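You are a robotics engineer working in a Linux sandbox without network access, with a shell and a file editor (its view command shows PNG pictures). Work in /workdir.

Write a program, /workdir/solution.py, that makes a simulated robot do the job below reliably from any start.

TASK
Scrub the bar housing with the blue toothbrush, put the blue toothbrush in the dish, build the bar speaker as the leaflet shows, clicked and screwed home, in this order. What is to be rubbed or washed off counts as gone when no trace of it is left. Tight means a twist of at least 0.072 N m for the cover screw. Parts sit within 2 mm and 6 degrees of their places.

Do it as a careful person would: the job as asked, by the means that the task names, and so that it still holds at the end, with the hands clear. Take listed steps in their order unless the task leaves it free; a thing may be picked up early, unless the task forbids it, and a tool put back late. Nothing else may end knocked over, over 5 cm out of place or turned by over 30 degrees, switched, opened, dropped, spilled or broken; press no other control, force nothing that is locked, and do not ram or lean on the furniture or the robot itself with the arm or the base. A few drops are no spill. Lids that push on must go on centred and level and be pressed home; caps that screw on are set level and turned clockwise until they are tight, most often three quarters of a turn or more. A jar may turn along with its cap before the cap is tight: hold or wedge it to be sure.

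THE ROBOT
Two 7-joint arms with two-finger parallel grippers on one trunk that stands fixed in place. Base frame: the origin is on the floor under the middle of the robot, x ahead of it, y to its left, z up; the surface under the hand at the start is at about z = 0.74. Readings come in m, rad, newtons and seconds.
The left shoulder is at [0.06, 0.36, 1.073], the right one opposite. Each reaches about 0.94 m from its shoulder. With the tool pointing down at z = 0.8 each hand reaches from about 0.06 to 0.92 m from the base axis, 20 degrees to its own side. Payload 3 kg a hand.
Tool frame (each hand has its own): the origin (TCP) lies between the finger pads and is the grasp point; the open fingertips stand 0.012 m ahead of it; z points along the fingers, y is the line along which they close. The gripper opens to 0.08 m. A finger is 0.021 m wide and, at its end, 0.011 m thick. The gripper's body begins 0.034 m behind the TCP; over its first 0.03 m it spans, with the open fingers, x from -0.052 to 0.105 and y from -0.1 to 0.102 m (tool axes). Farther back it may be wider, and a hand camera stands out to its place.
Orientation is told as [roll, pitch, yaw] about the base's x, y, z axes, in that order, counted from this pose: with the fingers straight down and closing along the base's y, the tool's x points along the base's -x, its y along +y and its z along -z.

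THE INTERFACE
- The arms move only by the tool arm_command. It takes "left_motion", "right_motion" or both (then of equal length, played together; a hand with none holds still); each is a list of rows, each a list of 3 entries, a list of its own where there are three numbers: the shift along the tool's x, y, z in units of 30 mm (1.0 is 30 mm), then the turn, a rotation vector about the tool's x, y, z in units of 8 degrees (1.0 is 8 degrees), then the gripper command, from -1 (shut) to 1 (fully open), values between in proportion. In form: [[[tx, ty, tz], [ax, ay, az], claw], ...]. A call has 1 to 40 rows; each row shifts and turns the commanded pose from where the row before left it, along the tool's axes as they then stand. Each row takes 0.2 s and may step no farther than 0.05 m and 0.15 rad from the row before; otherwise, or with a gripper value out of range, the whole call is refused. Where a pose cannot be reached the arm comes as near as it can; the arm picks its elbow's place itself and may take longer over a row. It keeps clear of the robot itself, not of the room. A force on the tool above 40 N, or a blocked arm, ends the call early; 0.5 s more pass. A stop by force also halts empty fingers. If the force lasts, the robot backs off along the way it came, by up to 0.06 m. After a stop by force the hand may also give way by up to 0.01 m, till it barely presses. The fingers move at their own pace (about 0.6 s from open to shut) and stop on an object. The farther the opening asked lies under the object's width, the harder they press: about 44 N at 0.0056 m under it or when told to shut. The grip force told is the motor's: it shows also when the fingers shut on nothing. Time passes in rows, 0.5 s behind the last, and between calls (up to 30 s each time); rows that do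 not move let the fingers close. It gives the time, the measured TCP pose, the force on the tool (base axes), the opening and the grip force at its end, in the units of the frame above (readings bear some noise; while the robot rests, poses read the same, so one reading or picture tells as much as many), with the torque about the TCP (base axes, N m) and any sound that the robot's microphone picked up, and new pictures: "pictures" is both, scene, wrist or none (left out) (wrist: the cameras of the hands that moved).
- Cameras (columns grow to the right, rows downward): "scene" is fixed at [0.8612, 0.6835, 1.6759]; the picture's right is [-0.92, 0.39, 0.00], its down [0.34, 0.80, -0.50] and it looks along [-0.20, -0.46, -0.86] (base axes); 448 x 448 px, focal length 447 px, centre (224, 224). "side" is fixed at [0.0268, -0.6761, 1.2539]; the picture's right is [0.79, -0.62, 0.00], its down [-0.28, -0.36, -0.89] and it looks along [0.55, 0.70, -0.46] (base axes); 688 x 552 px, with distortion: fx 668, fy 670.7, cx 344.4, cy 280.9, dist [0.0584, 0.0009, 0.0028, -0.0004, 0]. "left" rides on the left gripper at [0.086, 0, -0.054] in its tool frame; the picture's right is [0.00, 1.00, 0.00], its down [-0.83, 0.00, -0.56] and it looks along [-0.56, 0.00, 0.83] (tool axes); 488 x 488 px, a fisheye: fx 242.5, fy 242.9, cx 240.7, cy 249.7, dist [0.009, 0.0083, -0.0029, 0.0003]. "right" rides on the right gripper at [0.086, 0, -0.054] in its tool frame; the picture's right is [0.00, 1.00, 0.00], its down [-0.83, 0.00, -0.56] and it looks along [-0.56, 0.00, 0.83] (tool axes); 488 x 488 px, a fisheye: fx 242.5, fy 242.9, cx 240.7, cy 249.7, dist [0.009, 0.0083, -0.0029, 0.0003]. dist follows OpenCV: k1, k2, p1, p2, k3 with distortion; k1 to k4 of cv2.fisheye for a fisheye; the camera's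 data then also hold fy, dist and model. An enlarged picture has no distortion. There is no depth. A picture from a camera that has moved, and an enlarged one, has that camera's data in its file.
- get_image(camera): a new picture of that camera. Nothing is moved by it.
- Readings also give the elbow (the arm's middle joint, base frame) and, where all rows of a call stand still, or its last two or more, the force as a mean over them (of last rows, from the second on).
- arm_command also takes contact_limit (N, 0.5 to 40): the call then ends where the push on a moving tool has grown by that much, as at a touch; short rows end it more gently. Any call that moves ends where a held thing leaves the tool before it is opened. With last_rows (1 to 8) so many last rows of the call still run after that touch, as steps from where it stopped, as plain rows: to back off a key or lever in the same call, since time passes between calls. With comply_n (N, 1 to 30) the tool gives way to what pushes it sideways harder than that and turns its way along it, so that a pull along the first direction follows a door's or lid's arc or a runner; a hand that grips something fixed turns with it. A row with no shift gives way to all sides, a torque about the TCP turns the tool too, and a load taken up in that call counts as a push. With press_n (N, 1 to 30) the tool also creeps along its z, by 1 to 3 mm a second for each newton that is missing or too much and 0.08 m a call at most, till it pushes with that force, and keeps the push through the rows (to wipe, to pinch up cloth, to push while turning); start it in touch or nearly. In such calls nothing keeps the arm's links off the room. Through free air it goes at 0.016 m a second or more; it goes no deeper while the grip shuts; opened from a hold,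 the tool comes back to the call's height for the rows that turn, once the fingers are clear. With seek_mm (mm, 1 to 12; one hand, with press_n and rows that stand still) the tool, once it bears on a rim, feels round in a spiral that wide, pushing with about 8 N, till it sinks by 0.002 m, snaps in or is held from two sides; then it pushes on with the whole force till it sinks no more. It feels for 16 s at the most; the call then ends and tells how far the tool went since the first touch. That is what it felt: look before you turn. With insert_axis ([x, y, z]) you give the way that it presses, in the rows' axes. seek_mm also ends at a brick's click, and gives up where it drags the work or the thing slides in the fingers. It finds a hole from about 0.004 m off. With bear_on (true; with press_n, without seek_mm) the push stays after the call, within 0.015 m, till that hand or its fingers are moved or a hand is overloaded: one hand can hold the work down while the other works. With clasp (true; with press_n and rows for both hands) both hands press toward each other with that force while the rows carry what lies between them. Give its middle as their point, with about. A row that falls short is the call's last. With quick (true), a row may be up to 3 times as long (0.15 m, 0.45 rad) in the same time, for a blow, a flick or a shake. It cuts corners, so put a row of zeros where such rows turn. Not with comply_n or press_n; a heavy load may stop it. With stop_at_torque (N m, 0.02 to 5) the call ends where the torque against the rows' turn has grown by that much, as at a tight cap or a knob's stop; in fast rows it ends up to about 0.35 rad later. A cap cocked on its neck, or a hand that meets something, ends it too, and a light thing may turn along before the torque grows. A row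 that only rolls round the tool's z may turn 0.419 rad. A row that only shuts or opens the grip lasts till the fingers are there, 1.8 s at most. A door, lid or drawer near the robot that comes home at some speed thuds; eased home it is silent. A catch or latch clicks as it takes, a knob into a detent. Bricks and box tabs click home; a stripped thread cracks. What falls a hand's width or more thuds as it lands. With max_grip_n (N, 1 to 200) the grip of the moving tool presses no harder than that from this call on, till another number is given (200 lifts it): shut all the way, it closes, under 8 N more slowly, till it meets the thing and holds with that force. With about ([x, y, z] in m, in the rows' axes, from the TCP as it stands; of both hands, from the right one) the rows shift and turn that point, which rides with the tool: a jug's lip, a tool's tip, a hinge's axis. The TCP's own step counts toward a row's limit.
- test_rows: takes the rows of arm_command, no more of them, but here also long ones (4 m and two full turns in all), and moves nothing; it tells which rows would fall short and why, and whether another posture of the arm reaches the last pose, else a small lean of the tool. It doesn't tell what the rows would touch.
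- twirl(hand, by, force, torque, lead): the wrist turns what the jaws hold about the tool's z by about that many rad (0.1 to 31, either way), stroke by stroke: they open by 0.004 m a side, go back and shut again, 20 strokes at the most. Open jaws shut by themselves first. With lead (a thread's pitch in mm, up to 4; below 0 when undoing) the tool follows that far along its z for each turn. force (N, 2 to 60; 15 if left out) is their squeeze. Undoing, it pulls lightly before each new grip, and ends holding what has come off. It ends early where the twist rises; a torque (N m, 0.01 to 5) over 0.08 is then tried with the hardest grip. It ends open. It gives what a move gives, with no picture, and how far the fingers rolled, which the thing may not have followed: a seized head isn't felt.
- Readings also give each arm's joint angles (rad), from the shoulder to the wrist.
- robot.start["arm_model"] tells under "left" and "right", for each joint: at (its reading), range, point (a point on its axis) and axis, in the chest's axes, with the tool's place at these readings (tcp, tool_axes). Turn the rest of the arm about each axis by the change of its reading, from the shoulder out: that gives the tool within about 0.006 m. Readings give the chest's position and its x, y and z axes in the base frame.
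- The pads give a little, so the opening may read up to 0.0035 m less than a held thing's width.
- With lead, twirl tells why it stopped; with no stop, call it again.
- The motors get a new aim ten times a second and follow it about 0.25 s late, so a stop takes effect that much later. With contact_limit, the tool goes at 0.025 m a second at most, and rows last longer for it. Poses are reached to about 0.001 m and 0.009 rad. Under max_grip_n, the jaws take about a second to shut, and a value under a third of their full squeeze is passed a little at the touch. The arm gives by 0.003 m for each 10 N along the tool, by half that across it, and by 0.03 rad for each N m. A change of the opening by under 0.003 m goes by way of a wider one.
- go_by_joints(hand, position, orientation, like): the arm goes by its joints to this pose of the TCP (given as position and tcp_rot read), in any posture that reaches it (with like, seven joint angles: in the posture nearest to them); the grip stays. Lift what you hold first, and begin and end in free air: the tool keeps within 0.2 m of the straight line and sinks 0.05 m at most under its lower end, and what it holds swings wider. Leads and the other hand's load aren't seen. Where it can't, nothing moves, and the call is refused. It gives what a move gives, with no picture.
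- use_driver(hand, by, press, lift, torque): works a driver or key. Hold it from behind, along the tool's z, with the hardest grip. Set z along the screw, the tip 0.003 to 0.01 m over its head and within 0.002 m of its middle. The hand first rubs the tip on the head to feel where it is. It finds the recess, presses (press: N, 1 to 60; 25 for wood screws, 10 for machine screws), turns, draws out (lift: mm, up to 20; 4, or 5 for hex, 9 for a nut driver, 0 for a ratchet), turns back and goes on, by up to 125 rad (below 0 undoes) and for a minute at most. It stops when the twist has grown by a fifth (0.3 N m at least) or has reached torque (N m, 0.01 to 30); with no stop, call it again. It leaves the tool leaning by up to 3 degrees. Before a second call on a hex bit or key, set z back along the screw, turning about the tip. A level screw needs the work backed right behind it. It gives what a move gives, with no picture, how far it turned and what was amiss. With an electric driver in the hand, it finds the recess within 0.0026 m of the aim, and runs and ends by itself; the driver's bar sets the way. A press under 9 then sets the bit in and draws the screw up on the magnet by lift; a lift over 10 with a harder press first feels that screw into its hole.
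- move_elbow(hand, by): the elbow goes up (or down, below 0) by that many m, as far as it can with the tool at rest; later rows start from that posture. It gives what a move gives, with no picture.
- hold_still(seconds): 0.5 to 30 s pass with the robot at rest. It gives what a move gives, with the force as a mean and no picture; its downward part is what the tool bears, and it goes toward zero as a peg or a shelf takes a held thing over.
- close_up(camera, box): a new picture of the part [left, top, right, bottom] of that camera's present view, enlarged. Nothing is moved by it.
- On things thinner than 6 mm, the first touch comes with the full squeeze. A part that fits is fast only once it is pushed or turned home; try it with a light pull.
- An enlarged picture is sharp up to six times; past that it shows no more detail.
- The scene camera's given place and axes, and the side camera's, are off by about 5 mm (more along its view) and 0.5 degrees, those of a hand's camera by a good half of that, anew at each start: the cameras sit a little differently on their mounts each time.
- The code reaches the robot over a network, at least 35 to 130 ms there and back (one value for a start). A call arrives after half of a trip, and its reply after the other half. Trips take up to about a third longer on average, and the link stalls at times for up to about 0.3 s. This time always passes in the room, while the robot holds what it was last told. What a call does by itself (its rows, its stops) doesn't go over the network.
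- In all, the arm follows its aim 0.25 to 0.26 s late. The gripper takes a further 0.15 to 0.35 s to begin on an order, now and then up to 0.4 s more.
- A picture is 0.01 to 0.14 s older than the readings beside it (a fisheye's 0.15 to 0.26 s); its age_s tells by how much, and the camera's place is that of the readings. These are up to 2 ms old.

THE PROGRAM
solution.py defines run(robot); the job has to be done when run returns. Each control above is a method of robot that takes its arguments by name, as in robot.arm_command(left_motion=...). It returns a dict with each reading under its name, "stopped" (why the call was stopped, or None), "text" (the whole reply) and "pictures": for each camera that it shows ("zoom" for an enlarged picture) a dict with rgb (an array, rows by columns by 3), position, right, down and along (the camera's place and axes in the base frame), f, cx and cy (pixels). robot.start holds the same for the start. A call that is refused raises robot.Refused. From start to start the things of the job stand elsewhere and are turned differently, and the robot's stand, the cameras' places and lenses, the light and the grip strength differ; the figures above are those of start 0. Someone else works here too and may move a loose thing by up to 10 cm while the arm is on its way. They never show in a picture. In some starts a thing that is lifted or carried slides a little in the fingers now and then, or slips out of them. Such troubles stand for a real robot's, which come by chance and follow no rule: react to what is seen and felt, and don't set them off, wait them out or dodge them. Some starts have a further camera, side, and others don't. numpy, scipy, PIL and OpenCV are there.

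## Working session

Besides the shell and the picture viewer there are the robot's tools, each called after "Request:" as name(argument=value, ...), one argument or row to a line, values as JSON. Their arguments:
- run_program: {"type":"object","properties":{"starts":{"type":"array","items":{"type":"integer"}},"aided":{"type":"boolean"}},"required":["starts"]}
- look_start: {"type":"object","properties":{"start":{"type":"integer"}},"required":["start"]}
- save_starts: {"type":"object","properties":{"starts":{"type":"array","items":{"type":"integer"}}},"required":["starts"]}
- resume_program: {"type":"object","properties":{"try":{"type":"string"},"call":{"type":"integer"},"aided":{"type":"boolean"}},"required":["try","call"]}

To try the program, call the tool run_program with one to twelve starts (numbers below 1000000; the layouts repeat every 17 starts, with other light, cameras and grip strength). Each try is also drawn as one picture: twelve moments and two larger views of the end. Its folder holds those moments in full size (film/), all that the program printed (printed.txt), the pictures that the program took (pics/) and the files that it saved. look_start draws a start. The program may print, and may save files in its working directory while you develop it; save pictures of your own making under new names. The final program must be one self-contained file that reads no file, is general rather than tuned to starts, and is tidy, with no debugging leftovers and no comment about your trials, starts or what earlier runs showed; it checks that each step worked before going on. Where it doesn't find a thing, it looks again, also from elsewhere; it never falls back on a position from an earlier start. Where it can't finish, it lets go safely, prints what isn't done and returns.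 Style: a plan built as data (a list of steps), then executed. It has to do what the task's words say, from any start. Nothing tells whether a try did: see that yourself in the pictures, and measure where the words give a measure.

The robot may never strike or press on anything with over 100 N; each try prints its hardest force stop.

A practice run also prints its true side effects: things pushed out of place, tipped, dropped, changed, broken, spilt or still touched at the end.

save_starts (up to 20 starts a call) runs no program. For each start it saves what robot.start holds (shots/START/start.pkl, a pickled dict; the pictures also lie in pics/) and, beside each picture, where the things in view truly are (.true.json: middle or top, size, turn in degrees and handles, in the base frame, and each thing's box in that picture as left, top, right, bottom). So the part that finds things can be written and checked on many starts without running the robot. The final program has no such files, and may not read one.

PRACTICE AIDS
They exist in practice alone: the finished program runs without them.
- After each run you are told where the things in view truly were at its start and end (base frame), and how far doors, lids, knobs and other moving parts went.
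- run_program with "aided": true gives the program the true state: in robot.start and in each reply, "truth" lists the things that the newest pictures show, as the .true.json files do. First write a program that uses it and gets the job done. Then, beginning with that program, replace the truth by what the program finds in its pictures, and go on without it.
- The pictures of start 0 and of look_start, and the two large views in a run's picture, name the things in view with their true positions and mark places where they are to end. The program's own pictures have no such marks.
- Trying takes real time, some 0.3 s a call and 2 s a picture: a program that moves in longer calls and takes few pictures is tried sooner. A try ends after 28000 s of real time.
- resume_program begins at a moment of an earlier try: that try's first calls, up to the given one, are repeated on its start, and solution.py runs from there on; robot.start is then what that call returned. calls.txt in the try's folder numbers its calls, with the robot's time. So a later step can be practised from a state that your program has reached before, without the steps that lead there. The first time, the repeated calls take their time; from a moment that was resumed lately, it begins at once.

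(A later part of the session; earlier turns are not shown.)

```bash
cd /workdir; cat src/7_bench.py
```

```text
# ---------------------------------------------------------------------------------------------------------------------
# Finding, taking and setting down

LOOSE = [(COVER, 1), (DISH, 1), (BOARD, 1), (BRUSH, 1), (BATTERY, 1), (TUBE, 2), (DRIVER, 2), (CLAMP, 2), (GASKET, 2),
         (PLUG, 1), (FOOT, 2), (SCREW, 4)]
WORK_AREA = np.array([(-140, -620), (480, 600)])  # around the housing
BACKGROUND = np.array([(200, -400), (600, 400)])
SAG = 0.45  # from which on an arm is straightened
TALLEST, LOW = 235, 25  # the heights of the tallest thing that may stand on the mat, and of the usual ones


@dataclass(frozen=True)
class Seat:
    """Where a kind belongs on a base, how hard it is pushed home, and from how high at the most it is let go."""
    kind: Kind
    base: Kind
    place: tuple
    push: float = 3
    clicks: bool = False
    drop: float = 0
    slack: float = 1.2  # how far above its place it may be felt to stop
    play: float = 3.5  # how far to the side it may be seen to sit
    remedy: object = None  # what the empty hand does if the part has stopped just short of it
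    leeway: tuple = ((pose(), 0),)  # changes of the place that will do, with their costs

    def goals(self, base):
        turns = [pose(yaw=yaw) for yaw in np.arange(self.kind.turns) * 360 / self.kind.turns]
        poses, costs = zip(*[(raised(base.pose @ frame(self.place) @ change @ turn, self.drop), cost)
                             for change, cost in self.leeway for turn in turns])
        return Goals(np.array(poses), np.array(costs, float))


class Bench:
    """What is known of the bench, and the two arms that work at it."""

    def __init__(self, robot):
        self.left, self.right = Arm(robot, "left"), Arm(robot, "right")
        self.bodies = []  # all that is known to be there
        self.mounted = []  # the housing, and what moves with it
        self.leads = []  # doubtful sightings
        self.litter = Relief([], BENCH)  # whatever else is seen on the mat
        self.shunned = []  # tool poses of the grasps that the present step has tried
        self.bumps = 0  # how often in the present step a finger has met something on its way to a grasp
        self.unfit = []  # what the present try has found and cannot take
        self.deadline = 0  # of the present step, by the robot's clock
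        self.veer = 0  # the yaw that is added to all looks, so that each try of a step sees things from elsewhere
        self.ground = TABLE + TALLEST  # until the tall things are known, they may be anywhere
        self.area = None

    def one(self, kind):
        for body in [*self.mounted, *self.bodies]:
            if body.kind is kind:
                return body
        raise Setback(f"the {kind.name} is missing")

    def without(self, *bodies):
        return [body for body in self.bodies if body not in bodies]

    @property
    def settled(self):
        return self.without(self.left.load, self.right.load)

    @property
    def time_left(self):
        return self.deadline - max(arm.reading["time_s"] for arm in (self.left, self.right))

    def arms_for(self, point):
        """Both arms, first the one on the point's side of the housing."""
        middle = self.mounted[0].middle[1] if self.mounted else 0
        return [self.left, self.right][::1 if point[1] > middle - 1 else -1]

    def park(self, arm):
        goal = frame(arm.shoulder * (1, 1.7, 1) + (450, 0, -20)) @ DOWN
        if norm(arm.tool[:3, 3] - goal[:3, 3]) > 20:
            self.move(arm, goal)

    def travel(self, arm, goal):
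        """Bring the tool to the goal, with the other arm out of the way."""
        self.park(self.right if arm is self.left else self.left)
        self.move(arm, goal)

    def move(self, arm, goal):
        """Go to the goal; if the arm falls short, once more from a fresh posture."""
        for _ in range(2):
            with suppress(OutOfReach):
                return self.cross(arm, goal)
            arm.unwind()
        arm.barred.append(goal)
        raise Setback(f"the {arm.name} arm cannot take the pose that was planned")

    def cross(self, arm, goal):
        """Go straight up, over all that is in the way, and straight down to the goal."""
        relief = Relief(self.without(arm.load), BENCH, self.ground)
        if arm.sag > SAG:
            clear = raised(arm.aim, max(45 + 45 * arm.sag * bool(arm.load) - arm.room(relief, arm.aim, 40), 0))
            if np.isfinite(arm.strain(clear)):
                arm.follow([clear])
                arm.straighten()
        way = arm.way_to(goal)
        lack = np.maximum(16 - arm.room(relief, way, 28), 0)
        way[:, 2, 3] = arched(way[:, 2, 3] + lack)
        arm.follow(map(arm.within_reach, [way[0]] * 3 * int(lack[0] > 1) + list(way[1:])), rest=1)
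        if lack[-1] > 1 and arm.feel_down(goal, 5, 6):
            arm.rise(15)
            raise Setback(f"the {arm.name} hand met something on its way down")
        if arm.sag > SAG and arm.room(relief, goal, 40) > 40 + 45 * arm.sag * bool(arm.load):
            arm.straighten()

    def look(self, arm, point, size, distance=None, yaw=0, lean=0):
        others = self.without(arm.load)
        screens = [body for body in others if body.gap(point) > 1]
        distance = max(distance or max(170, 0.9 * size), 270 if arm.load else 0)
        relief = Relief(others, BENCH, self.ground)
        self.travel(arm, vantage(arm, point, distance, yaw + self.veer, lean, relief, screens))
        view = arm.picture(point, size)
        view.hand += [replace(arm.load)] if arm.load else []
        return view

    def examine(self, arm, body, turn=0):
        """Pictures from above and from the side: of the body, or of both its ends if it is long."""
        size, yaw = np.clip(2 * body.shape.radius + 50, 90, 150), arm.yaw + turn
        ends = [150, -150] if body.shape.radius > 150 else [0]
        return [self.look(arm, carried(body.pose, (0, end, body.shape.middle[2] + 5)), size, 140, yaw, lean)
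                for end, leans in zip(ends, [(35, 0), (0, 35)]) for lean in leans]

    def find_housing(self):
        """Look for the housing from where the hands are, then from other places."""
        area = np.array([(250, -450), (900, 450)])
        views = [arm.picture(arm.tool[:3, 3] * (1, 0.5, 0) + UP * TABLE, 560) for arm in (self.left, self.right)]
        for point in [None, *(np.array([x, y, TABLE]) for x in (450, 620) for y in (120, -120))]:
            if point is not None:
                views.append(self.look(self.arms_for(point)[0], point, 500, 400))
            for fit in search(FULL_NEST, views, [(TABLE, area)], [])[:1]:
                if fit.good:
                    self.mounted = [Body(HOUSING, fit.body.pose @ pose(yaw=180 * (fit.body.pose[0, 0] < 0)))]
                    self.bodies = [Body(NEST, fit.body.pose), *self.mounted]
                    return
        raise Setback("the housing is not to be seen")

    def survey(self, shift=(0, 0), yaw=0):
        """Pictures of the whole work area from above."""
        places = [(x, y) for k, y in enumerate(range(440, -441, -220)) for x in (0, 270)[::(-1) ** k]]
        points = [np.r_[self.mounted[0].middle[:2] + place + shift, TABLE] for place in places]
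        return [self.look(self.arms_for(point)[0], point, 340, 370, yaw) for point in points]

    def note(self, kind, count, views, area=None):
        """Search the views for that many of the kind; what is sure goes among the bodies, the rest among the leads."""
        plate = TABLE + NEST_PLATE, np.quantile(self.one(NEST).corners[:, :2], (0, 1), axis=0)
        floors = [(TABLE, self.area if area is None else area)] + [plate] * int(kind.shape.radius < 20)
        fits = search(kind, views, floors, self.settled, count)
        sure = [fit.body for fit in fits[:count] if fit.good]
        self.bodies += sure
        self.leads += [fit.body for fit in fits if fit.body not in sure and fit.quality > 0.4 * kind.least]
        return sure

    def note_litter(self, views, low, high):
        """Note what the views show on the mat between these corners, apart from the known bodies."""
        grid = Grid(BENCH.low + np.multiply(BENCH.index(low), BENCH.cell), high, BENCH.cell)
        maps, seen = mosaic(views, ["mat"], grid, TABLE + 8, self.settled)
        bare = Relief(self.settled, grid).under(grid.places(), 4) == TABLE
        strange = cv2.morphologyEx((seen & bare & (maps["mat"] < 0.1)).astype(np.uint8), cv2.MORPH_OPEN, grid.disc(2))
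        self.litter.heights[BENCH.index(grid.places()[seen | ~bare])] = TABLE + 16.0 * strange[seen | ~bare]
        self.litter.widened.clear()

    def calibrate(self, arm):
        """Measure the housing from several sides, and with it where the camera sits on the hand."""
        housing = self.mounted[0]
        views = [self.look(arm, carried(housing.pose, (0, arm.side * y, 20)), 150, 180, yaw, lean)
                 for y, yaw, lean in [(140, -90, 30), (140, 60, 30), (0, 0, 25), (-140, -45, 0)]]
        fit, arm.eye.mount = max((fit_mount(replace(housing, pose=housing.pose @ pose(yaw=flip)), views,
                                            [self.one(NEST)]) for flip in (0, 180)), key=lambda entry: entry[0].edges)
        if fit.edges < 0.5 or norm(change_between(MOUNT, arm.eye.mount)[3:]) > 1.3:
            arm.eye.mount = MOUNT
            raise Setback(f"the {arm.name} camera's pictures of the housing do not agree")
        housing.pose, housing.views = fit.body.pose, housing.views + tuple(views)

    def look_around(self):
        self.ground = TABLE + TALLEST
        self.find_housing()
        views = self.survey()
        self.area = mat_area(views, self.mounted[0].middle[:2] + WORK_AREA)
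        for kind, area in [(TOOL_BLOCK, self.area), (LEAFLET, self.mounted[0].middle[:2] + BACKGROUND)]:
            if not self.note(kind, 1, views, area):
                views += self.survey((40, 60), -120)
                if not self.note(kind, 1, views, area):
                    raise Setback(f"the {kind.name} is not to be seen")
        self.note_drivers(views)
        self.ground, self.leads = TABLE + LOW, []
        views.append(self.look(self.right, self.one(TOOL_BLOCK).pose[:3, 3] + (52, 0, 0), 260, 280, 180))
        self.calibrate(self.right)
        self.calibrate(self.left)
        self.area = mat_area(views, self.area + [[-15], [15]])
        self.refit(self.one(TOOL_BLOCK), views, (2, 2, 0, 0, 0, 1))
        self.note_drivers(views)
        self.refit(self.one(LEAFLET), views, (3, 4, 0, 0, 0, 1))
        for kind, count in LOOSE:
            self.note(kind, count, views)
        self.note_litter(views, *self.area)

    def note_drivers(self, views):
        """Tell by their colours in which of the block's two holes each driver stands."""
        stand = self.one(TOOL_BLOCK)
        orders = [[Body(kind, stand.pose @ pose(yaw=flip) @ pose(0, y, 6)) for kind, y in
                   [(ELECTRIC_DRIVER, 42), (HAND_DRIVER, -42)]] for flip in (0, 180)]
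        drivers = max(orders, key=lambda order: sum(view.colour_match(body, body.pose[None], [])[0][0]
                                                    for body in order for view in views))
        stand.pose = drivers[0].pose @ pose(0, -42, -6)
        self.bodies = [body for body in self.bodies if body.kind not in (ELECTRIC_DRIVER, HAND_DRIVER)] + drivers

    def refit(self, body, views, spread=(1.2, 1.2, 0, 0, 0, 0.3)):
        """Measure a known body anew; all that is mounted moves as one."""
        fit = measure([Guess(body, spread)], views, self.without(body))
        if fit.good:
            change = fit.body.pose @ inv(body.pose)
            for moved in self.mounted if body in self.mounted else [body]:
                moved.pose = change @ moved.pose
        return fit.good

    def floors(self, kind, point, reach):
        """The heights of the wide surfaces that the kind may lie on within that reach of the point, widest first."""
        wide = [body for body in self.settled if body.shape.radius > 100 and body.kind not in (LEAFLET, kind)]
        heights = Relief(wide, around(point, reach, 1)).heights
        levels, counts = np.unique(heights // 4, return_counts=True)
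        return [float(np.median(heights[heights // 4 == levels[k]])) for k in np.argsort(-counts)
                if counts[k] > 0.04 * heights.size]

    def inspect(self, lead, reach):
        """Look down on the lead's place; returns the thing, if it is within that reach, as one of the bodies."""
        self.bodies, kind = self.without(lead), lead.kind
        size = 2 * (kind.shape.radius + reach) + 30
        view = self.look(self.arms_for(lead.middle)[0], lead.middle, size)
        area = np.clip(lead.middle[:2] + [[-reach], [reach]], *self.area)
        fits = search(kind, [view], [(floor, area) for floor in self.floors(kind, lead.middle, reach)], self.settled)
        found = [fit.body for fit in fits[:1] if fit.good]
        self.bodies += found
        self.note_litter([view], lead.middle - size / 2, lead.middle + size / 2)
        return found[0] if found else None

    def find(self, kind, first=None):
        """A loose thing of this kind, seen from close by; those by the tool block come last. Looks where it was,
        then around there, then everywhere."""
        stand = self.one(TOOL_BLOCK)
        for everywhere in (False, True):
            if everywhere:
                self.note(kind, 1, self.survey((45, -self.veer / 2), -150))
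            known = [body for body in self.without(*self.mounted, *self.unfit) if body.kind is kind]
            for lead in sorted(known, key=lambda body: (body is not first, -stand.gap(body.middle))):
                body = self.inspect(lead, 15)
                if not body and (lead := self.inspect(lead, 115)):
                    body = self.inspect(lead, 15)
                if body:
                    return body
            for lead in [lead for lead in self.leads if lead.kind is kind]:
                self.leads.remove(lead)
                if body := self.inspect(lead, 15):
                    return body
        raise Setback(f"the {kind.name} is not to be seen")

    def choose_grasp(self, body, goals, shunned):
        """The arm that is to take the body to one of the goals, and its grasp; or None."""
        site = Site(self.bodies, body.middle, self.litter)
        goal_site = Site(self.without(body), goals.poses[0, :3, 3], self.litter)
        choice, least = None, np.inf
        for arm in self.arms_for(body.middle):
            grasp = least > 20 and best_grasp(arm, body, site, goals, goal_site, shunned)
            if grasp and grasp.cost < least:
                choice, least = (arm, grasp), grasp.cost
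        return choice

    def look_again(self, arm, body):
        """Measure the body anew, with a further picture from where the hand is."""
        view, others = arm.picture(body.middle, min(2 * body.shape.radius + 30, 160)), self.without(body)
        floor = self.floors(body.kind, body.middle, 4)[0]
        guesses = [Guess(body, (1, 1, 1, 1, 1, 0 if spins(body.kind, body.pose) else 2), None, 0.88, TABLE),
                   *ways_to_lie(body, floor, 1, 2), *other_rests(body, floor)]
        fit = measure(guesses, [*body.views, view], others, tries=6)
        if not refine(Guess(fit.body, np.zeros(6)), [view], others).good:
            body.views = ()
            raise Setback(f"the {body.kind.name} is no longer where it was seen")
        body.pose, body.views = fit.body.pose, (*body.views, view)

    def take(self, body, goals):
        """Take hold of the body in a way that suits the goals; returns the arm that holds it, or None if none can."""
        shunned = list(self.shunned)
        for _ in range(3):
            if not (choice := self.choose_grasp(body, goals, shunned)):
                return None
            (arm, grasp), seen = choice, body.pose
            self.shunned.append(body.pose @ grasp.before)
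            arm.open(grasp.opening)
            self.travel(arm, raised(body.pose @ grasp.before, 40))
            self.look_again(arm, body)
            if norm(change_between(seen, body.pose) / (2, 2, 2, 4, 4, 4)) < 1:
                break
        tool, body.views = body.pose @ grasp.before, ()
        arm.follow([raised(tool, 30)])
        touched = arm.feel_down(tool, 5, 4)
        bite = body.corners[:, 2].max() - carried(tool, (0, 0, 12))[2]
        if touched and (arm.tool - tool)[2, 3] > np.clip(0.35 * bite, 2, 3.5):
            self.bumps += 1
            arm.rise(30)
            raise Setback(f"a finger met something beside the {body.kind.name}")
        if not touched and norm(arm.tool[:3, 3] - tool[:3, 3]) > 1.0:
            arm.follow([tool])
        off = change_between(np.eye(4), inv(arm.tool) @ tool) * (1, 0, 1, 0, 1, 0)
        arm.shut(grasp.grip.force)
        if not -3.5 < arm.opening - grasp.grip.width < 2:
            arm.open(grasp.opening)
            arm.rise(30)
            raise Setback(f"the fingers missed the {body.kind.name}")
        arm.load, arm.hold = body, nudged(np.eye(4), off) @ inv(grasp.after)
        arm.width, arm.origin = grasp.grip.width, arm.tool @ arm.hold
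        return arm

    def check_hold(self, arm, view):
        """Measure how the load sits in the fingers: as before, squared up by the pads, or after sliding in them."""
        pads, skew = view.tool @ pose(z=8), np.degrees(np.arcsin(arm.hold[1, 2] * np.sign(arm.hold[2, 2])))
        guesses = []
        for share in np.linspace(0, 1, int(abs(skew) / 3) + 1):
            body = replace(arm.load, pose=pads @ pose(roll=share * skew) @ pose(z=-8) @ arm.hold)
            guesses += [Guess(body, (0.5, 0.3 + abs(skew) / 20, 0.15, 1, 1.2, 1), pads),
                        Guess(body, (3, 0.4, 3, 2, 6, 2), pads, odds=0.7)]
        fit = measure(guesses, [view], [], len(guesses))
        if fit.edges < 0.4:
            slid = [Guess(replace(arm.load, pose=pads @ pose(pitch=pitch) @ pose(z=-8) @ arm.hold),
                          (4, 0.5, 4, 3, 5, 3), pads) for pitch in range(-30, 31, 15)]
            fit = max(fit, measure(slid, [view], []), key=lambda fit: fit.edges)
        if fit.edges > 0.35 and norm(fit.body.corners - arm.load.corners, axis=1).max() > arm.load.kind.doubt:
            arm.hold = inv(view.tool) @ fit.body.pose
            arm.load.pose = arm.tool @ arm.hold
        return fit.edges > 0.35

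    def lack(self, arm, tool, side, below):
        """By how much the tool pose must be raised for the fingers and the load to have that much room."""
        relief = Relief(self.without(arm.load), around(carried(tool, arm.hold[:3, 3]), arm.load.shape.radius + 90, 0.5))
        return below - relief.headroom(arm.tips(tool), side)

    def best_goal(self, arm, goals):
        site = Site(self.without(arm.load), goals.poses[0, :3, 3], self.litter)
        for ease in (0, 3):
            grip, width = inv(arm.hold) @ pose(z=-ease), arm.width - ease
            cost, goal = goals.best(arm, grip, arm.posture(arm.tool)[2], width, site)
            if np.isfinite(cost):
                return goal
        raise Setback(f"the {arm.load.kind.name} cannot be set down as it is held")

    def let_go(self, arm):
        arm.ease()
        arm.open(64 if arm.load.kind is ELECTRIC_DRIVER else max(arm.opening + 3.3, arm.width + 2))
        arm.rise(52)

    def put_back(self, arm):
        """Set the load down where it was taken."""
        tool = arm.origin @ inv(arm.hold)
        self.travel(arm, raised(tool, 20))
        arm.feel_down(raised(tool, -2), 3)
        self.let_go(arm)

    def clutter(self, *without):
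        """A relief of all but these bodies, in which the litter and the table beyond the mat stand out as well."""
        relief, places = Relief(self.without(*without), BENCH), BENCH.places()[..., :2]
        relief.heights = np.maximum(relief.heights, self.litter.heights)
        relief.heights[((places < self.area[0]) | (places > self.area[1])).any(-1)] += 10
        return relief

    def free_spot(self, arm):
        """A place on the mat that is within easy reach of the arm and has much room around it."""
        places, heights = BENCH.places(TABLE), self.clutter().heights
        room = np.min([BENCH.cell * cv2.distanceTransform((heights < TABLE + high).astype(np.uint8), cv2.DIST_L2, 3)
                       - more for high, more in [(1, 0), (25, 50), (60, 130)]], axis=0)
        worth = np.minimum(room, 70) - 0.1 * np.abs(norm((places - arm.shoulder)[..., :2], axis=-1) - 450)
        return places[np.unravel_index(worth.argmax(), worth.shape)]

    def set_aside(self, body):
        """Move the body to a free spot: upright if the hand can turn it so far, else with its top to the arm's side.
        Returns whether a hand could take it."""
        arm = self.arms_for(body.middle)[0]
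        spot = self.free_spot(arm)
        self.note_litter([self.look(arm, spot, 260)], spot - 130, spot + 130)
        spot = self.free_spot(arm)
        poses = np.array([frame(spot) @ pose(yaw=yaw) @ resting(body.kind, rest)
                          for rest in body.kind.rests for yaw in range(0, 360, 15)])
        outward = arm.side * unit(np.cross(UP, spot - arm.shoulder))
        costs = angle_between(poses[:, :3, 2], UP + 0.4 * outward) / 12
        for goals in (Goals(poses[:24], costs[:24]), Goals(poses, costs))[:len(body.kind.rests)]:
            if arm := self.take(body, goals):
                break
        else:
            return False
        goal = self.best_goal(arm, goals)
        self.travel(arm, raised(goal, 15) @ inv(arm.hold))
        self.check_hold(arm, arm.picture(body.middle, 2 * min(body.shape.radius, 50) + 50))
        arm.feel_down(raised(goal, -3) @ inv(arm.hold))
        self.let_go(arm)
        return True
```

```bash
cd /workdir; cat src/8_job.py
```

```text
# ---------------------------------------------------------------------------------------------------------------------
# The job

BRISTLES = np.array([0, -94, -2])  # the foremost tips, in the brush's frame
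BRUSH_SLOPE = 57  # at which the floor's push and its drag balance about the pads
STROKE = [(-25, 3), (-25, 3), (-25, -2.2), (-25, -2.2), (-8, -2.2), (8, -2.2), (25, -2.2), (26, 4)]  # ahead and up
SCREW_SET, SCREW_HOME = 2.3, -3.0  # the height of a screw's tip in the cover's frame
SCREW_HEAD = (0, 0, 13.8)
TIGHT = 30  # the cost of a grasp with little room
PATIENCE = 1000  # seconds for a step, after which no further try is begun
EIGHTHS = range(0, 360, 45)
DRIVER_TURNS = np.array([pose(yaw=way) @ pose(roll=lean) @ pose(yaw=yaw - way) for lean in (0, 2, 4, 6, 9, 13, 18)
                         for way in EIGHTHS[:8 if lean else 1] for yaw in EIGHTHS])
HAND_TURNS = np.array([pose(pitch=-lean) @ pose(yaw=yaw) @ DOWN for lean in (0, 20) for yaw in EIGHTHS])
IN_DISH = tuple((pose(x, y, 12 + z + 1.6 * slope, -slope, roll) @ pose(z=-12, yaw=turn),
                 (y - x) / 10 + abs(roll) / 8 + (z + 1.6 * slope) / 2 + turn / 90)
                for x, y, z, roll, slope, turn in product((0, -10, -19), (0, 13), (2, 7, 13, 20, 28, 36, 45, 55),
                                                          (12, 0, -12, -19, -26, -33, -40), (0, 8, 16), (0, 180)))


class Job(Bench):
    """The steps of the job. Each may be tried again after a setback, and goes on from the state that it finds."""

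    def __init__(self, robot):
        super().__init__(robot)
        self.at_work = None  # the thing that the present step has begun with
        self.placed = None  # the arm, the part and the place of the present step's last insertion
        self.stain = None  # the points of the housing's floor that were dirty at first
        self.bouts = []  # the tracks that are yet to be rubbed
        self.brush_rest = None  # the toothbrush's pose where it was taken
        self.driver_axes = None  # of the electric driver as it stood, in the tool block's frame

    def arm_with(self, kind):
        return next((arm for arm in (self.left, self.right) if arm.load and arm.load.kind is kind), None)

    def holding(self, kind, goals):
        """The arm that holds a thing of this kind, which is picked up first if need be."""
        if arm := self.arm_with(kind):
            return arm
        self.return_driver()
        for _ in range(5):
            if not (self.at_work and self.at_work.views):
                self.at_work = self.find(kind, self.at_work)
            if self.bumps > 2:
                self.rake_out()
            if arm := self.take(self.at_work, goals):
                return arm
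            if self.time_left < 0:
                break
            if not (self.set_aside(self.at_work) or self.rake_out()):
                if self.placed and self.at_work is self.placed[1]:
                    break
                print(f"neither hand can take the {kind.name} as it lies")
                self.unfit.append(self.at_work)
                self.at_work = None
        raise Setback(f"neither hand can bring the {kind.name} to its place")

    def dirt(self, views, contrast):
        """The points of the housing's floor, in its frame, that look yellower than the rest by the contrast."""
        housing = self.one(HOUSING)
        grid = around((0, 0), (35, 170), 1)
        points = grid.places(FLOOR + 0.2)
        bare = Relief([Body(HOUSING, pose())], grid, 0).under(points, 3) < FLOOR + 1
        bare &= np.hypot(points[..., 0], np.abs(points[..., 1]) - 118) > 28
        placed, votes = carried(housing.pose, points[bare]), np.zeros(grid.size)
        for view in views:
            shown = view.shows(placed, self.bodies)
            if shown.sum() > 300:
                tint = sample(blurred(view.tint, 2), view.project(placed)[0][:, None])[:, 0]
                yellow = tint[:, 0] - tint[:, 1]
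                votes[bare] += shown * ((yellow > np.quantile(yellow[shown], 0.4) + contrast) - 0.4)
        return points[cv2.morphologyEx(np.uint8(votes > 0), cv2.MORPH_OPEN, grid.disc(2)) > 0]

    def brush_pose(self, y):
        """The brush across the housing, head down and toward the robot, with its foremost bristles on the floor."""
        return self.one(HOUSING).pose @ pose(0, y, FLOOR, BRUSH_SLOPE, 0, -90) @ frame(-BRISTLES)

    def rub(self, arm, y):
        """One bout of strokes across the floor. Only those with the head leading press: the others would turn the
        brush in the fingers."""
        goal, ahead, self.brush_rest = self.brush_pose(y), -self.one(HOUSING).pose[:3, 0], arm.origin
        if slant(goal @ inv(arm.hold)) > 66:
            self.put_back(arm)
            raise Setback("the toothbrush has turned too far in the fingers")
        self.travel(arm, raised(goal, 30) @ inv(arm.hold))
        self.check_hold(arm, arm.picture(carried(arm.load.pose, (0, -20, 12)), 130))
        tool = arm.line_up(goal @ inv(arm.hold), carried(arm.hold, BRISTLES))
        if arm.feel_down(raised(tool, 5), 5) or not arm.feel_down(raised(tool, -6), 1, 2):
            arm.rise(20)
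            raise Setback("the bristles do not meet the floor where they should")
        arm.follow([frame(ahead * far + UP * high) @ arm.aim for far, high in [(0, 4), *STROKE * 12, (0, 20)]])

    def look_for_dirt(self, y, contrast):
        point = carried(self.one(HOUSING).pose, (0, y, FLOOR))
        views = [self.look(self.right, point, 150, 180, yaw, 25) for yaw in (60, -60)]
        self.refit(self.one(HOUSING), views)
        return self.dirt(views, contrast)

    def plan_bouts(self, dirt):
        """The tracks to rub: twice each half of the stain in which there is dirt."""
        middle = np.median(self.stain[:, 1])
        self.bouts = [middle + 9 * side for side in SIGNS if (side * (dirt[:, 1] - middle) > -3).any()] * 2

    def find_stain(self):
        dirt = self.dirt(self.one(HOUSING).views, 0.15)
        if len(dirt) < 100:
            dirt = np.vstack([self.look_for_dirt(y, 0.1) for y in (-70, 70)])
        if not len(dirt):
            raise Setback("no dirt is to be seen in the housing")
        self.stain = dirt[(np.abs(dirt - np.median(dirt, axis=0)) < (33, 24, 1)).all(1)]
        self.plan_bouts(self.stain)

    def recover_brush(self):
        """If the toothbrush has fallen, lay it back on its rest. With its bristles not down, no bout is planned."""
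        brush = next((body for body in self.settled if body.kind is BRUSH), None)
        if not brush or self.brush_rest is None or norm((brush.pose - self.brush_rest)[:3, 3]) < 15:
            return
        point = np.r_[brush.middle[:2], TABLE + 20]
        arm = self.arms_for(point)[0]
        views = [self.look(arm, point, 350, 300, yaw, lean) for yaw, lean in [(0, 0), (75, 25), (-75, 25)]]
        fit = fallen_brush(views, point[:2] + [[-110], [110]], self.without(brush))
        if fit.good:
            axis = fit.body.pose @ pose(z=12)
            roll = np.degrees(np.arctan2(-axis[2, 0], axis[2, 2]))
            brush.pose, brush.views = axis @ pose(pitch=-roll) @ pose(z=-12), tuple(views)
            if abs(roll) > 35:
                self.bouts = []
            if not (arm := self.take(brush, Goals(self.brush_rest[None], np.zeros(1)))):
                raise Setback("neither hand can take the toothbrush as it has fallen")
            arm.origin = self.brush_rest
            self.put_back(arm)

    def scrub(self):
        y = np.median(self.stain[:, 1])
        self.recover_brush()
        while self.bouts:
            self.rub(self.holding(BRUSH, Goals(self.brush_pose(y)[None], np.zeros(1))), self.bouts[0])
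            del self.bouts[0]
        dirt = self.look_for_dirt(y, 0.06)
        dirt = dirt[norm(dirt[:, None] - self.stain, axis=2).min(1) < 2]
        if len(dirt):
            self.plan_bouts(dirt)
            raise Setback("some dirt is left")

    def lay_in_dish(self):
        seat, dish = Seat(BRUSH, DISH, (0, 0, 4), leeway=IN_DISH), self.find(DISH)
        if self.arm_with(BRUSH) or not holds_brush(dish):
            self.recover_brush()
            arm = self.holding(BRUSH, seat.goals(dish))
            arm.feel_down(self.hover(arm, seat, dish) @ inv(arm.hold), 4, 2)
            self.let_go(arm)
        for brush in (body for body in self.bodies if body.kind is BRUSH):
            brush.pose = dish.pose
        if not holds_brush(self.find(DISH)):
            raise Setback("the toothbrush is not in the dish")

    def hover(self, arm, seat, base):
        """Hold the load just over its seat and measure both; returns the pose that it is to have."""
        goal = inv(base.pose) @ self.best_goal(arm, seat.goals(base))
        tool = base.pose @ goal @ inv(arm.hold)
        self.travel(arm, raised(tool, max(self.lack(arm, tool, 6, 6), 3)))
        view = arm.picture(arm.load.pose[:3, 3], np.clip(2 * arm.load.shape.radius + 50, 90, 150))
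        if not self.check_hold(arm, view) and not self.veer:
            raise Setback(f"the {seat.kind.name} does not sit in the fingers as it should")
        if not self.refit(base, [view]) and base.kind is DISH:
            raise Setback("the dish is no longer where it was seen")
        return base.pose @ goal

    def insert(self, arm, seat, base):
        """Bring the load into its seat and push it home; returns its place on the base. A part that is in its seat
        but does not click is left there, since the fingers themselves may be in its way."""
        for _ in range(3):
            goal = self.hover(arm, seat, base)
            tool, arm.clicked = arm.line_up(goal @ inv(arm.hold), arm.hold[:3, 3]), False
            if not arm.feel_down(raised(tool, max(self.lack(arm, tool, 1.5, 2), 2)), 3):
                arm.centre(tool)
                arm.feel_down(raised(tool, -3 - seat.drop))
            for effort in range(4):
                high = (arm.load.pose - goal)[2, 3] - seat.slack
                if arm.clicked or (effort >= (3 if seat.clicks else seat.push > 0) and high < 1.5 * seat.clicks):
                    return inv(base.pose) @ raised(goal, -seat.drop)
                if not seat.push or effort == 3:
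                    break
                arm.press(seat.push + 4 * effort * (high < 0), **({"seek_mm": 3} if effort and high > 0 else {}))
            arm.ease()
            arm.rise(10)
        raise Setback(f"the {seat.kind.name} does not go home")

    def sits(self, arm, part, base, place, play, slack=1.8):
        """Look whether the part is at this place of the base, and note where it is."""
        tilt, round_, part.views = min(40 / part.shape.radius, 1), part.kind.turns == 24, ()
        for turn in (0, 100):
            part.pose = base.pose @ place
            views = self.examine(arm, part, turn)
            self.refit(base, views)
            part.pose = base.pose @ place
            guesses = [Guess(part, (1.2, 1.2, 0.5, tilt, tilt, 0 if round_ else 1.5)),
                       Guess(part, (4, 4, 4, 6 * tilt, 6 * tilt, 0 if round_ else 5), odds=0.8)]
            fit = measure(guesses, views, self.without(part, arm.load))
            miss, high = change_between(part.pose, fit.body.pose), (fit.body.corners - part.corners)[:, 2].max()
            if fit.good:
                part.pose, part.views = fit.body.pose, tuple(views[::-1])
                if norm(miss[:2]) < play and high < slack and norm(miss[3:]) < 5.5:
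                    return True
        return False

    def poke(self, arm, point):
        """Bring the shut fingertips, upright and closing across the housing, to the point; returns the tool's pose."""
        axes = self.one(HOUSING).pose[:3, :3]
        tool = min((frame(point + 12 * UP, axes) @ pose(yaw=yaw) @ DOWN for yaw in ALONG_X),
                   key=lambda tool: arm.strain(tool) + abs(arm.posture(tool)[2]) / 200)
        arm.open(0)
        self.travel(arm, raised(tool, 25))
        arm.feel_down(arm.line_up(tool, (0, 0, 12)), 3)
        return tool

    def push_home(self, arm, part):
        """Push on the part's top until it clicks."""
        self.poke(arm, np.r_[part.middle[:2], part.corners[:, 2].max() - 2])
        for force in (6, 12, 18):
            if not arm.clicked:
                arm.press(force)
        arm.rise(40)

    def draw_in(self, arm, ring):
        """Draw a ring that has lodged aslant toward its lower side, from within."""
        self.poke(arm, np.r_[ring.middle[:2], TABLE + FLOOR + 2.5])
        middle = arm.aim
        arm.feel_down(frame(17 * unit(ring.pose[:3, 2] * (1, 1, 0))) @ middle, 2, 2)
        arm.follow([middle, raised(middle, 50)])

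    def seated(self, seat, base):
        """Look whether the part that was last inserted is home, and help it if it has stopped just short."""
        arm, part, place = self.placed
        for last in (False, True):
            if part not in self.settled or norm((part.pose - base.pose @ place)[:3, 3]) > 15:
                return False
            seen = self.sits(arm, part, base, place, seat.play, 1.8 + seat.clicks)
            if arm.clicked if seat.clicks else seen:
                return True
            if last or arm.load or not (seat.remedy and part.views) or (seat.clicks and not seen):
                return False
            seat.remedy(self, arm, part)

    def mount(self, seat):
        base = self.one(seat.base)
        if not (self.placed and self.seated(seat, base)):
            arm = self.holding(seat.kind, seat.goals(base))
            try:
                self.placed = arm, arm.load, self.insert(arm, seat, base)
            except Setback:
                if arm.load:
                    self.put_back(arm)
                raise
            self.let_go(arm)
            if not self.seated(seat, base):
                raise Setback(f"the {seat.kind.name} does not sit in its place")
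        self.mounted.append(self.placed[1])

    def measure_housing(self):
        housing = self.one(HOUSING)
        if not self.refit(housing, self.examine(self.left, housing), (1.5, 1.5, 0, 0, 0, 0.5)):
            raise Setback("the housing is no longer where it was seen")

    def take_driver(self):
        if self.right.load:
            return
        tool, stand = self.one(ELECTRIC_DRIVER), self.one(TOOL_BLOCK)
        tool.views = [self.look(self.right, tool.pose[:3, 3] + UP * 150, 230, yaw=yaw, lean=30) for yaw in (-60, 30)]
        self.refit(stand, tool.views, (2, 2, 0, 0, 0, 1))
        hole = stand.pose @ frame(DRIVER_HOLE)
        fit = measure([Guess(replace(tool, pose=hole @ pose(yaw=yaw)), (0.7, 0.7, 0.5, 1.5, 1.5, 8), hole,
                             odds=0.85 if yaw else 1) for yaw in (0, 90, 180, 270)], tool.views, self.without(tool))
        if not fit.good:
            raise Setback("the electric driver is not in its block")
        tool.pose = fit.body.pose
        self.driver_axes = levelled(inv(stand.pose) @ tool.pose, UP)[:3, :3]
        if self.take(tool, Goals(tool.pose[None], np.zeros(1))) is not self.right:
            raise Setback("the right hand cannot take the electric driver")

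    def driver_pose(self, site, *tips):
        """The easiest pose of the driver with its tip at the first point and room to go to the others; or None."""
        arm = self.right
        paths = np.array([frame(tip) @ DRIVER_TURNS @ inv(arm.hold) for tip in tips])
        sight = carried(paths[0], np.linspace(arm.hold[:3, 3], MOUNT[:3, 3], 30)[1:])
        costs = 2 * angle_between(DRIVER_TURNS[:, :3, 2], UP) + 3 * (site.bench.headroom(sight, 4) < 0)
        costs += np.abs(arm.posture(paths[0])[2] - arm.posture(arm.tool)[2]) / 200 + arm.strain(paths).max(0)
        for tools in paths:
            if (free := np.isfinite(costs)).any():
                costs[free] += site.cost(arm, tools[free], arm.opening)
                costs[free] += tightness(site.close, arm.tips(tools[free]), **FINGER_ROOM)
        if np.isfinite(costs.min()):
            return frame(tips[0]) @ DRIVER_TURNS[costs.argmin()]

    def bring_bit(self, goal, height):
        """Hold the driver that high over this pose and measure how it sits; returns a close picture of the place."""
        arm = self.right
        self.travel(arm, raised(goal, height) @ inv(arm.hold))
        views = [arm.picture(goal[:3, 3], 70), arm.picture(carried(arm.load.pose, (0, 0, 130)), 130)]
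        fit = measure([Guess(arm.load, (2, 0.4, 2.5, 0.7, 2.5, 1), arm.tool @ pose(z=8))], views, [])
        if not fit.good:
            raise Setback("the electric driver does not sit in the fingers as it should")
        arm.load.pose, arm.hold = fit.body.pose, inv(arm.tool) @ fit.body.pose
        return views[0]

    def drive(self, screw):
        """Set the bit on a screw that stands in its hole, and run the driver."""
        arm, head = self.right, carried(screw.pose, SCREW_HEAD)
        goal = self.driver_pose(Site(self.without(screw, arm.load), head, self.litter), head)
        if goal is None:
            raise Setback("the electric driver cannot get at the screw")
        fit = measure([Guess(screw, (1, 1, 0.1, 2, 2, 0))], [self.bring_bit(goal, 8)], self.without(screw))
        if not fit.good:
            raise Setback("the screw is not where it was seen")
        goal[:3, 3] = carried(fit.body.pose, SCREW_HEAD)
        arm.follow([arm.line_up(raised(goal, 5) @ inv(arm.hold), arm.hold[:3, 3])], rest=1)
        arm.call("use_driver", hand=arm.name, by=125, press=10, lift=4, torque=0.2)
        arm.aim, missed = arm.tool, "no recess" in arm.reading["text"]
        arm.rise(8)
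        inward = unit((self.one(COVER).middle - head) * (0, 1, 0))
        arm.feel_down(frame(12 * inward) @ arm.aim, 4, 6)  # if the bit sticks, the nest holds the housing back
        arm.rise(10)
        if missed:
            raise Setback("the bit has not found the screw's recess")

    def tighten(self, place):
        cover = self.one(COVER)
        screw = min((body for body in self.mounted if body.kind is SCREW),
                    key=lambda body: norm(body.middle - carried(cover.pose, (*place, 0))))
        self.take_driver()
        is_home = partial(self.sits, self.right, screw, cover, pose(*place, SCREW_HOME), 2, 1)
        if not (self.veer and is_home()):
            self.drive(screw)
            if not is_home():
                raise Setback("the screw is not home")

    def ways_out(self, body, radius, stroke):
        """The directions in which a stroke brings the body nearer to a place with room for the hand, best first."""
        clutter, relief = self.clutter(body), Relief(self.without(body), BENCH)
        passable, open_ = (clutter.under(BENCH.places(), radius + more) < body.corners[:, 2].min() + 2
                           for more in (0, 16))
        far = np.full(BENCH.size, 1e4, np.float32)
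        for place in around(body.middle, 360, 30).places(TABLE + 20).reshape(-1, 3):
            tools = frame(place) @ HAND_TURNS
            if open_[BENCH.index(place)] and len(tools := tools[np.isfinite(self.right.strain(tools))]):
                roomy = relief.headroom(self.right.bulk(tools), 15) > 0
                far[BENCH.index(place)] = 40 * (len(HAND_TURNS) - roomy.sum())
        for _ in range(90):
            far = np.where(passable, np.minimum(far, cv2.erode(far, BENCH.disc(6)) + np.float32(18 - 12 * open_)), far)
        far = np.minimum(far, cv2.erode(far, BENCH.disc(radius + 6)) + 60)
        ways = unit(circle(20, 0))[1:]
        paths = body.middle + ways[:, None] * np.linspace(0, stroke, 8)[:, None]
        core = (carried(body.pose, body.shape.skin[0][::20]) - body.middle) * (0.7, 0.7, 1)
        free = (relief.headroom(paths[..., None, :] + core) > -1.5).all(1)
        left = far[BENCH.index(paths[:, 3:])].mean(1)
        return [ways[k] for k in np.argsort(left) if free[k] and left[k] < min(far[BENCH.index(body.middle)], 1e3) + 5]

    def shove(self, body, vain):
        """Push the body a little way with the driver's bit, in none of the vain ways; returns the way, or None."""
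        arm, floor, radius = self.right, body.corners[:, 2].min(), min(body.shape.radius, 35)
        site, stroke = Site(self.without(body, arm.load), body.middle, self.litter), max(2 * radius, 25)
        for way in self.ways_out(body, radius, stroke):
            behind = body.middle - way * np.arange(100)[:, None]
            gaps = np.min([body.gap(behind - low * UP) for low in (0, 4, 8)], axis=0)
            start = np.r_[behind[np.argmax(gaps > 7), :2], floor + 2.5]
            goal = self.driver_pose(site, *(start + way * length for length in np.linspace(0, stroke + 4, 3)))
            if goal is not None and all(angle_between(way, other) > 25 for other in vain):
                self.bring_bit(goal, 25)
                arm.feel_down(arm.line_up(goal @ inv(arm.hold), arm.hold[:3, 3]), 4)
                arm.feel_down(frame(way * (stroke + 4)) @ arm.aim, 4, 4)
                arm.follow([frame(-4 * way) @ arm.aim, frame(30 * UP - 4 * way) @ arm.aim])
                body.pose = frame(way * stroke) @ body.pose
                return way

    def rake_out(self):
        """Shove the thing at work out of its corner until a hand can get at it; returns whether one can."""
        self.take_driver()
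        vain = []
        for _ in range(30):
            tool, body, before = self.right.load, self.at_work, self.at_work.middle
            tool.pose = self.right.origin  # what counts is the room with the driver back in its block
            choice = self.choose_grasp(body, Goals(body.pose[None], np.zeros(1)), [])
            roomy, self.bumps = choice and choice[1].cost < TIGHT and not self.bumps, 0
            if roomy or self.time_left < 0 or (way := self.shove(body, vain)) is None:
                break
            self.at_work = self.inspect(body, 45) or self.find(body.kind)
            vain = [*vain, way] if norm(self.at_work.middle - before) < 3 else []
        self.return_driver()
        return bool(choice)

    def return_driver(self):
        if arm := self.arm_with(ELECTRIC_DRIVER):
            seat = Seat(ELECTRIC_DRIVER, TOOL_BLOCK, DRIVER_HOLE, slack=5, leeway=[(frame(axes=self.driver_axes), 0)])
            self.insert(arm, seat, self.one(TOOL_BLOCK))
            self.let_go(arm)

    def hands_clear(self):
        for arm in (self.left, self.right):
            if arm.load:
                self.put_back(arm)
            self.park(arm)


def mounting(kind, base, *places, **how):
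    return [(f"fit the {kind.name}", Job.mount, Seat(kind, base, place, **how)) for place in places]


PLAN = [
    ("look around", Job.look_around),
    ("find the dirt", Job.find_stain),
    ("scrub the housing", Job.scrub),
    ("put the toothbrush in the dish", Job.lay_in_dish),
    *mounting(BATTERY, HOUSING, (0, 56, FLOOR)),
    *mounting(GASKET, HOUSING, (0, 118, FLOOR), (0, -118, FLOOR), push=0, drop=11.5, slack=-2, play=1.7,
              remedy=Job.draw_in),
    *mounting(BOARD, HOUSING, (0, 0, 25.6)),
    *mounting(DRIVER, HOUSING, (0, 118, 17.7), (0, -118, 17.7), play=1.7),
    *mounting(PLUG, BOARD, (11, -8, 3), push=12, clicks=True, drop=1.5, remedy=Job.push_home),
    *mounting(CLAMP, HOUSING, (0, 118, 30.8), (0, -118, 30.8), push=6, clicks=True, remedy=Job.push_home),
    *mounting(TUBE, HOUSING, (0, 181, FLOOR), (0, -181, FLOOR), push=10),
    ("measure the housing", Job.measure_housing),
    *mounting(COVER, HOUSING, (0, 0, 31.1), push=6),
    *mounting(FOOT, COVER, (0, 181, 22.3), (0, -181, 22.3), push=10, clicks=True, remedy=Job.push_home),
    *mounting(SCREW, COVER, *((*place, SCREW_SET) for place in SCREW_PLACES), push=2),
    *(("tighten a cover screw", Job.tighten, place) for place in SCREW_PLACES),
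    ("put the electric driver back", Job.return_driver),
    ("take the hands clear", Job.hands_clear),
]


def carry_out(job, name, action, *arguments):
    """Do one step of the plan, with further tries after setbacks; returns whether it is done."""
    job.at_work, job.placed, job.shunned, job.bumps = None, None, [], 0
    job.deadline += PATIENCE - job.time_left
    for job.veer in (0, 60, -60, 120, -120, 30, -30, 90):
        job.unfit = []
        try:
            action(job, *arguments)
            return True
        except Setback as setback:
            print(f"{name}: {setback}")
        if job.time_left < 0:
            break
    return False


def run(robot):
    job = Job(robot)
    for number, step in enumerate(PLAN):
        if not carry_out(job, *step):
            carry_out(job, *PLAN[-1])
            print("Not done:", "; ".join(name for name, *_ in PLAN[number:-1]))
            return
    print("The job is done.")
```

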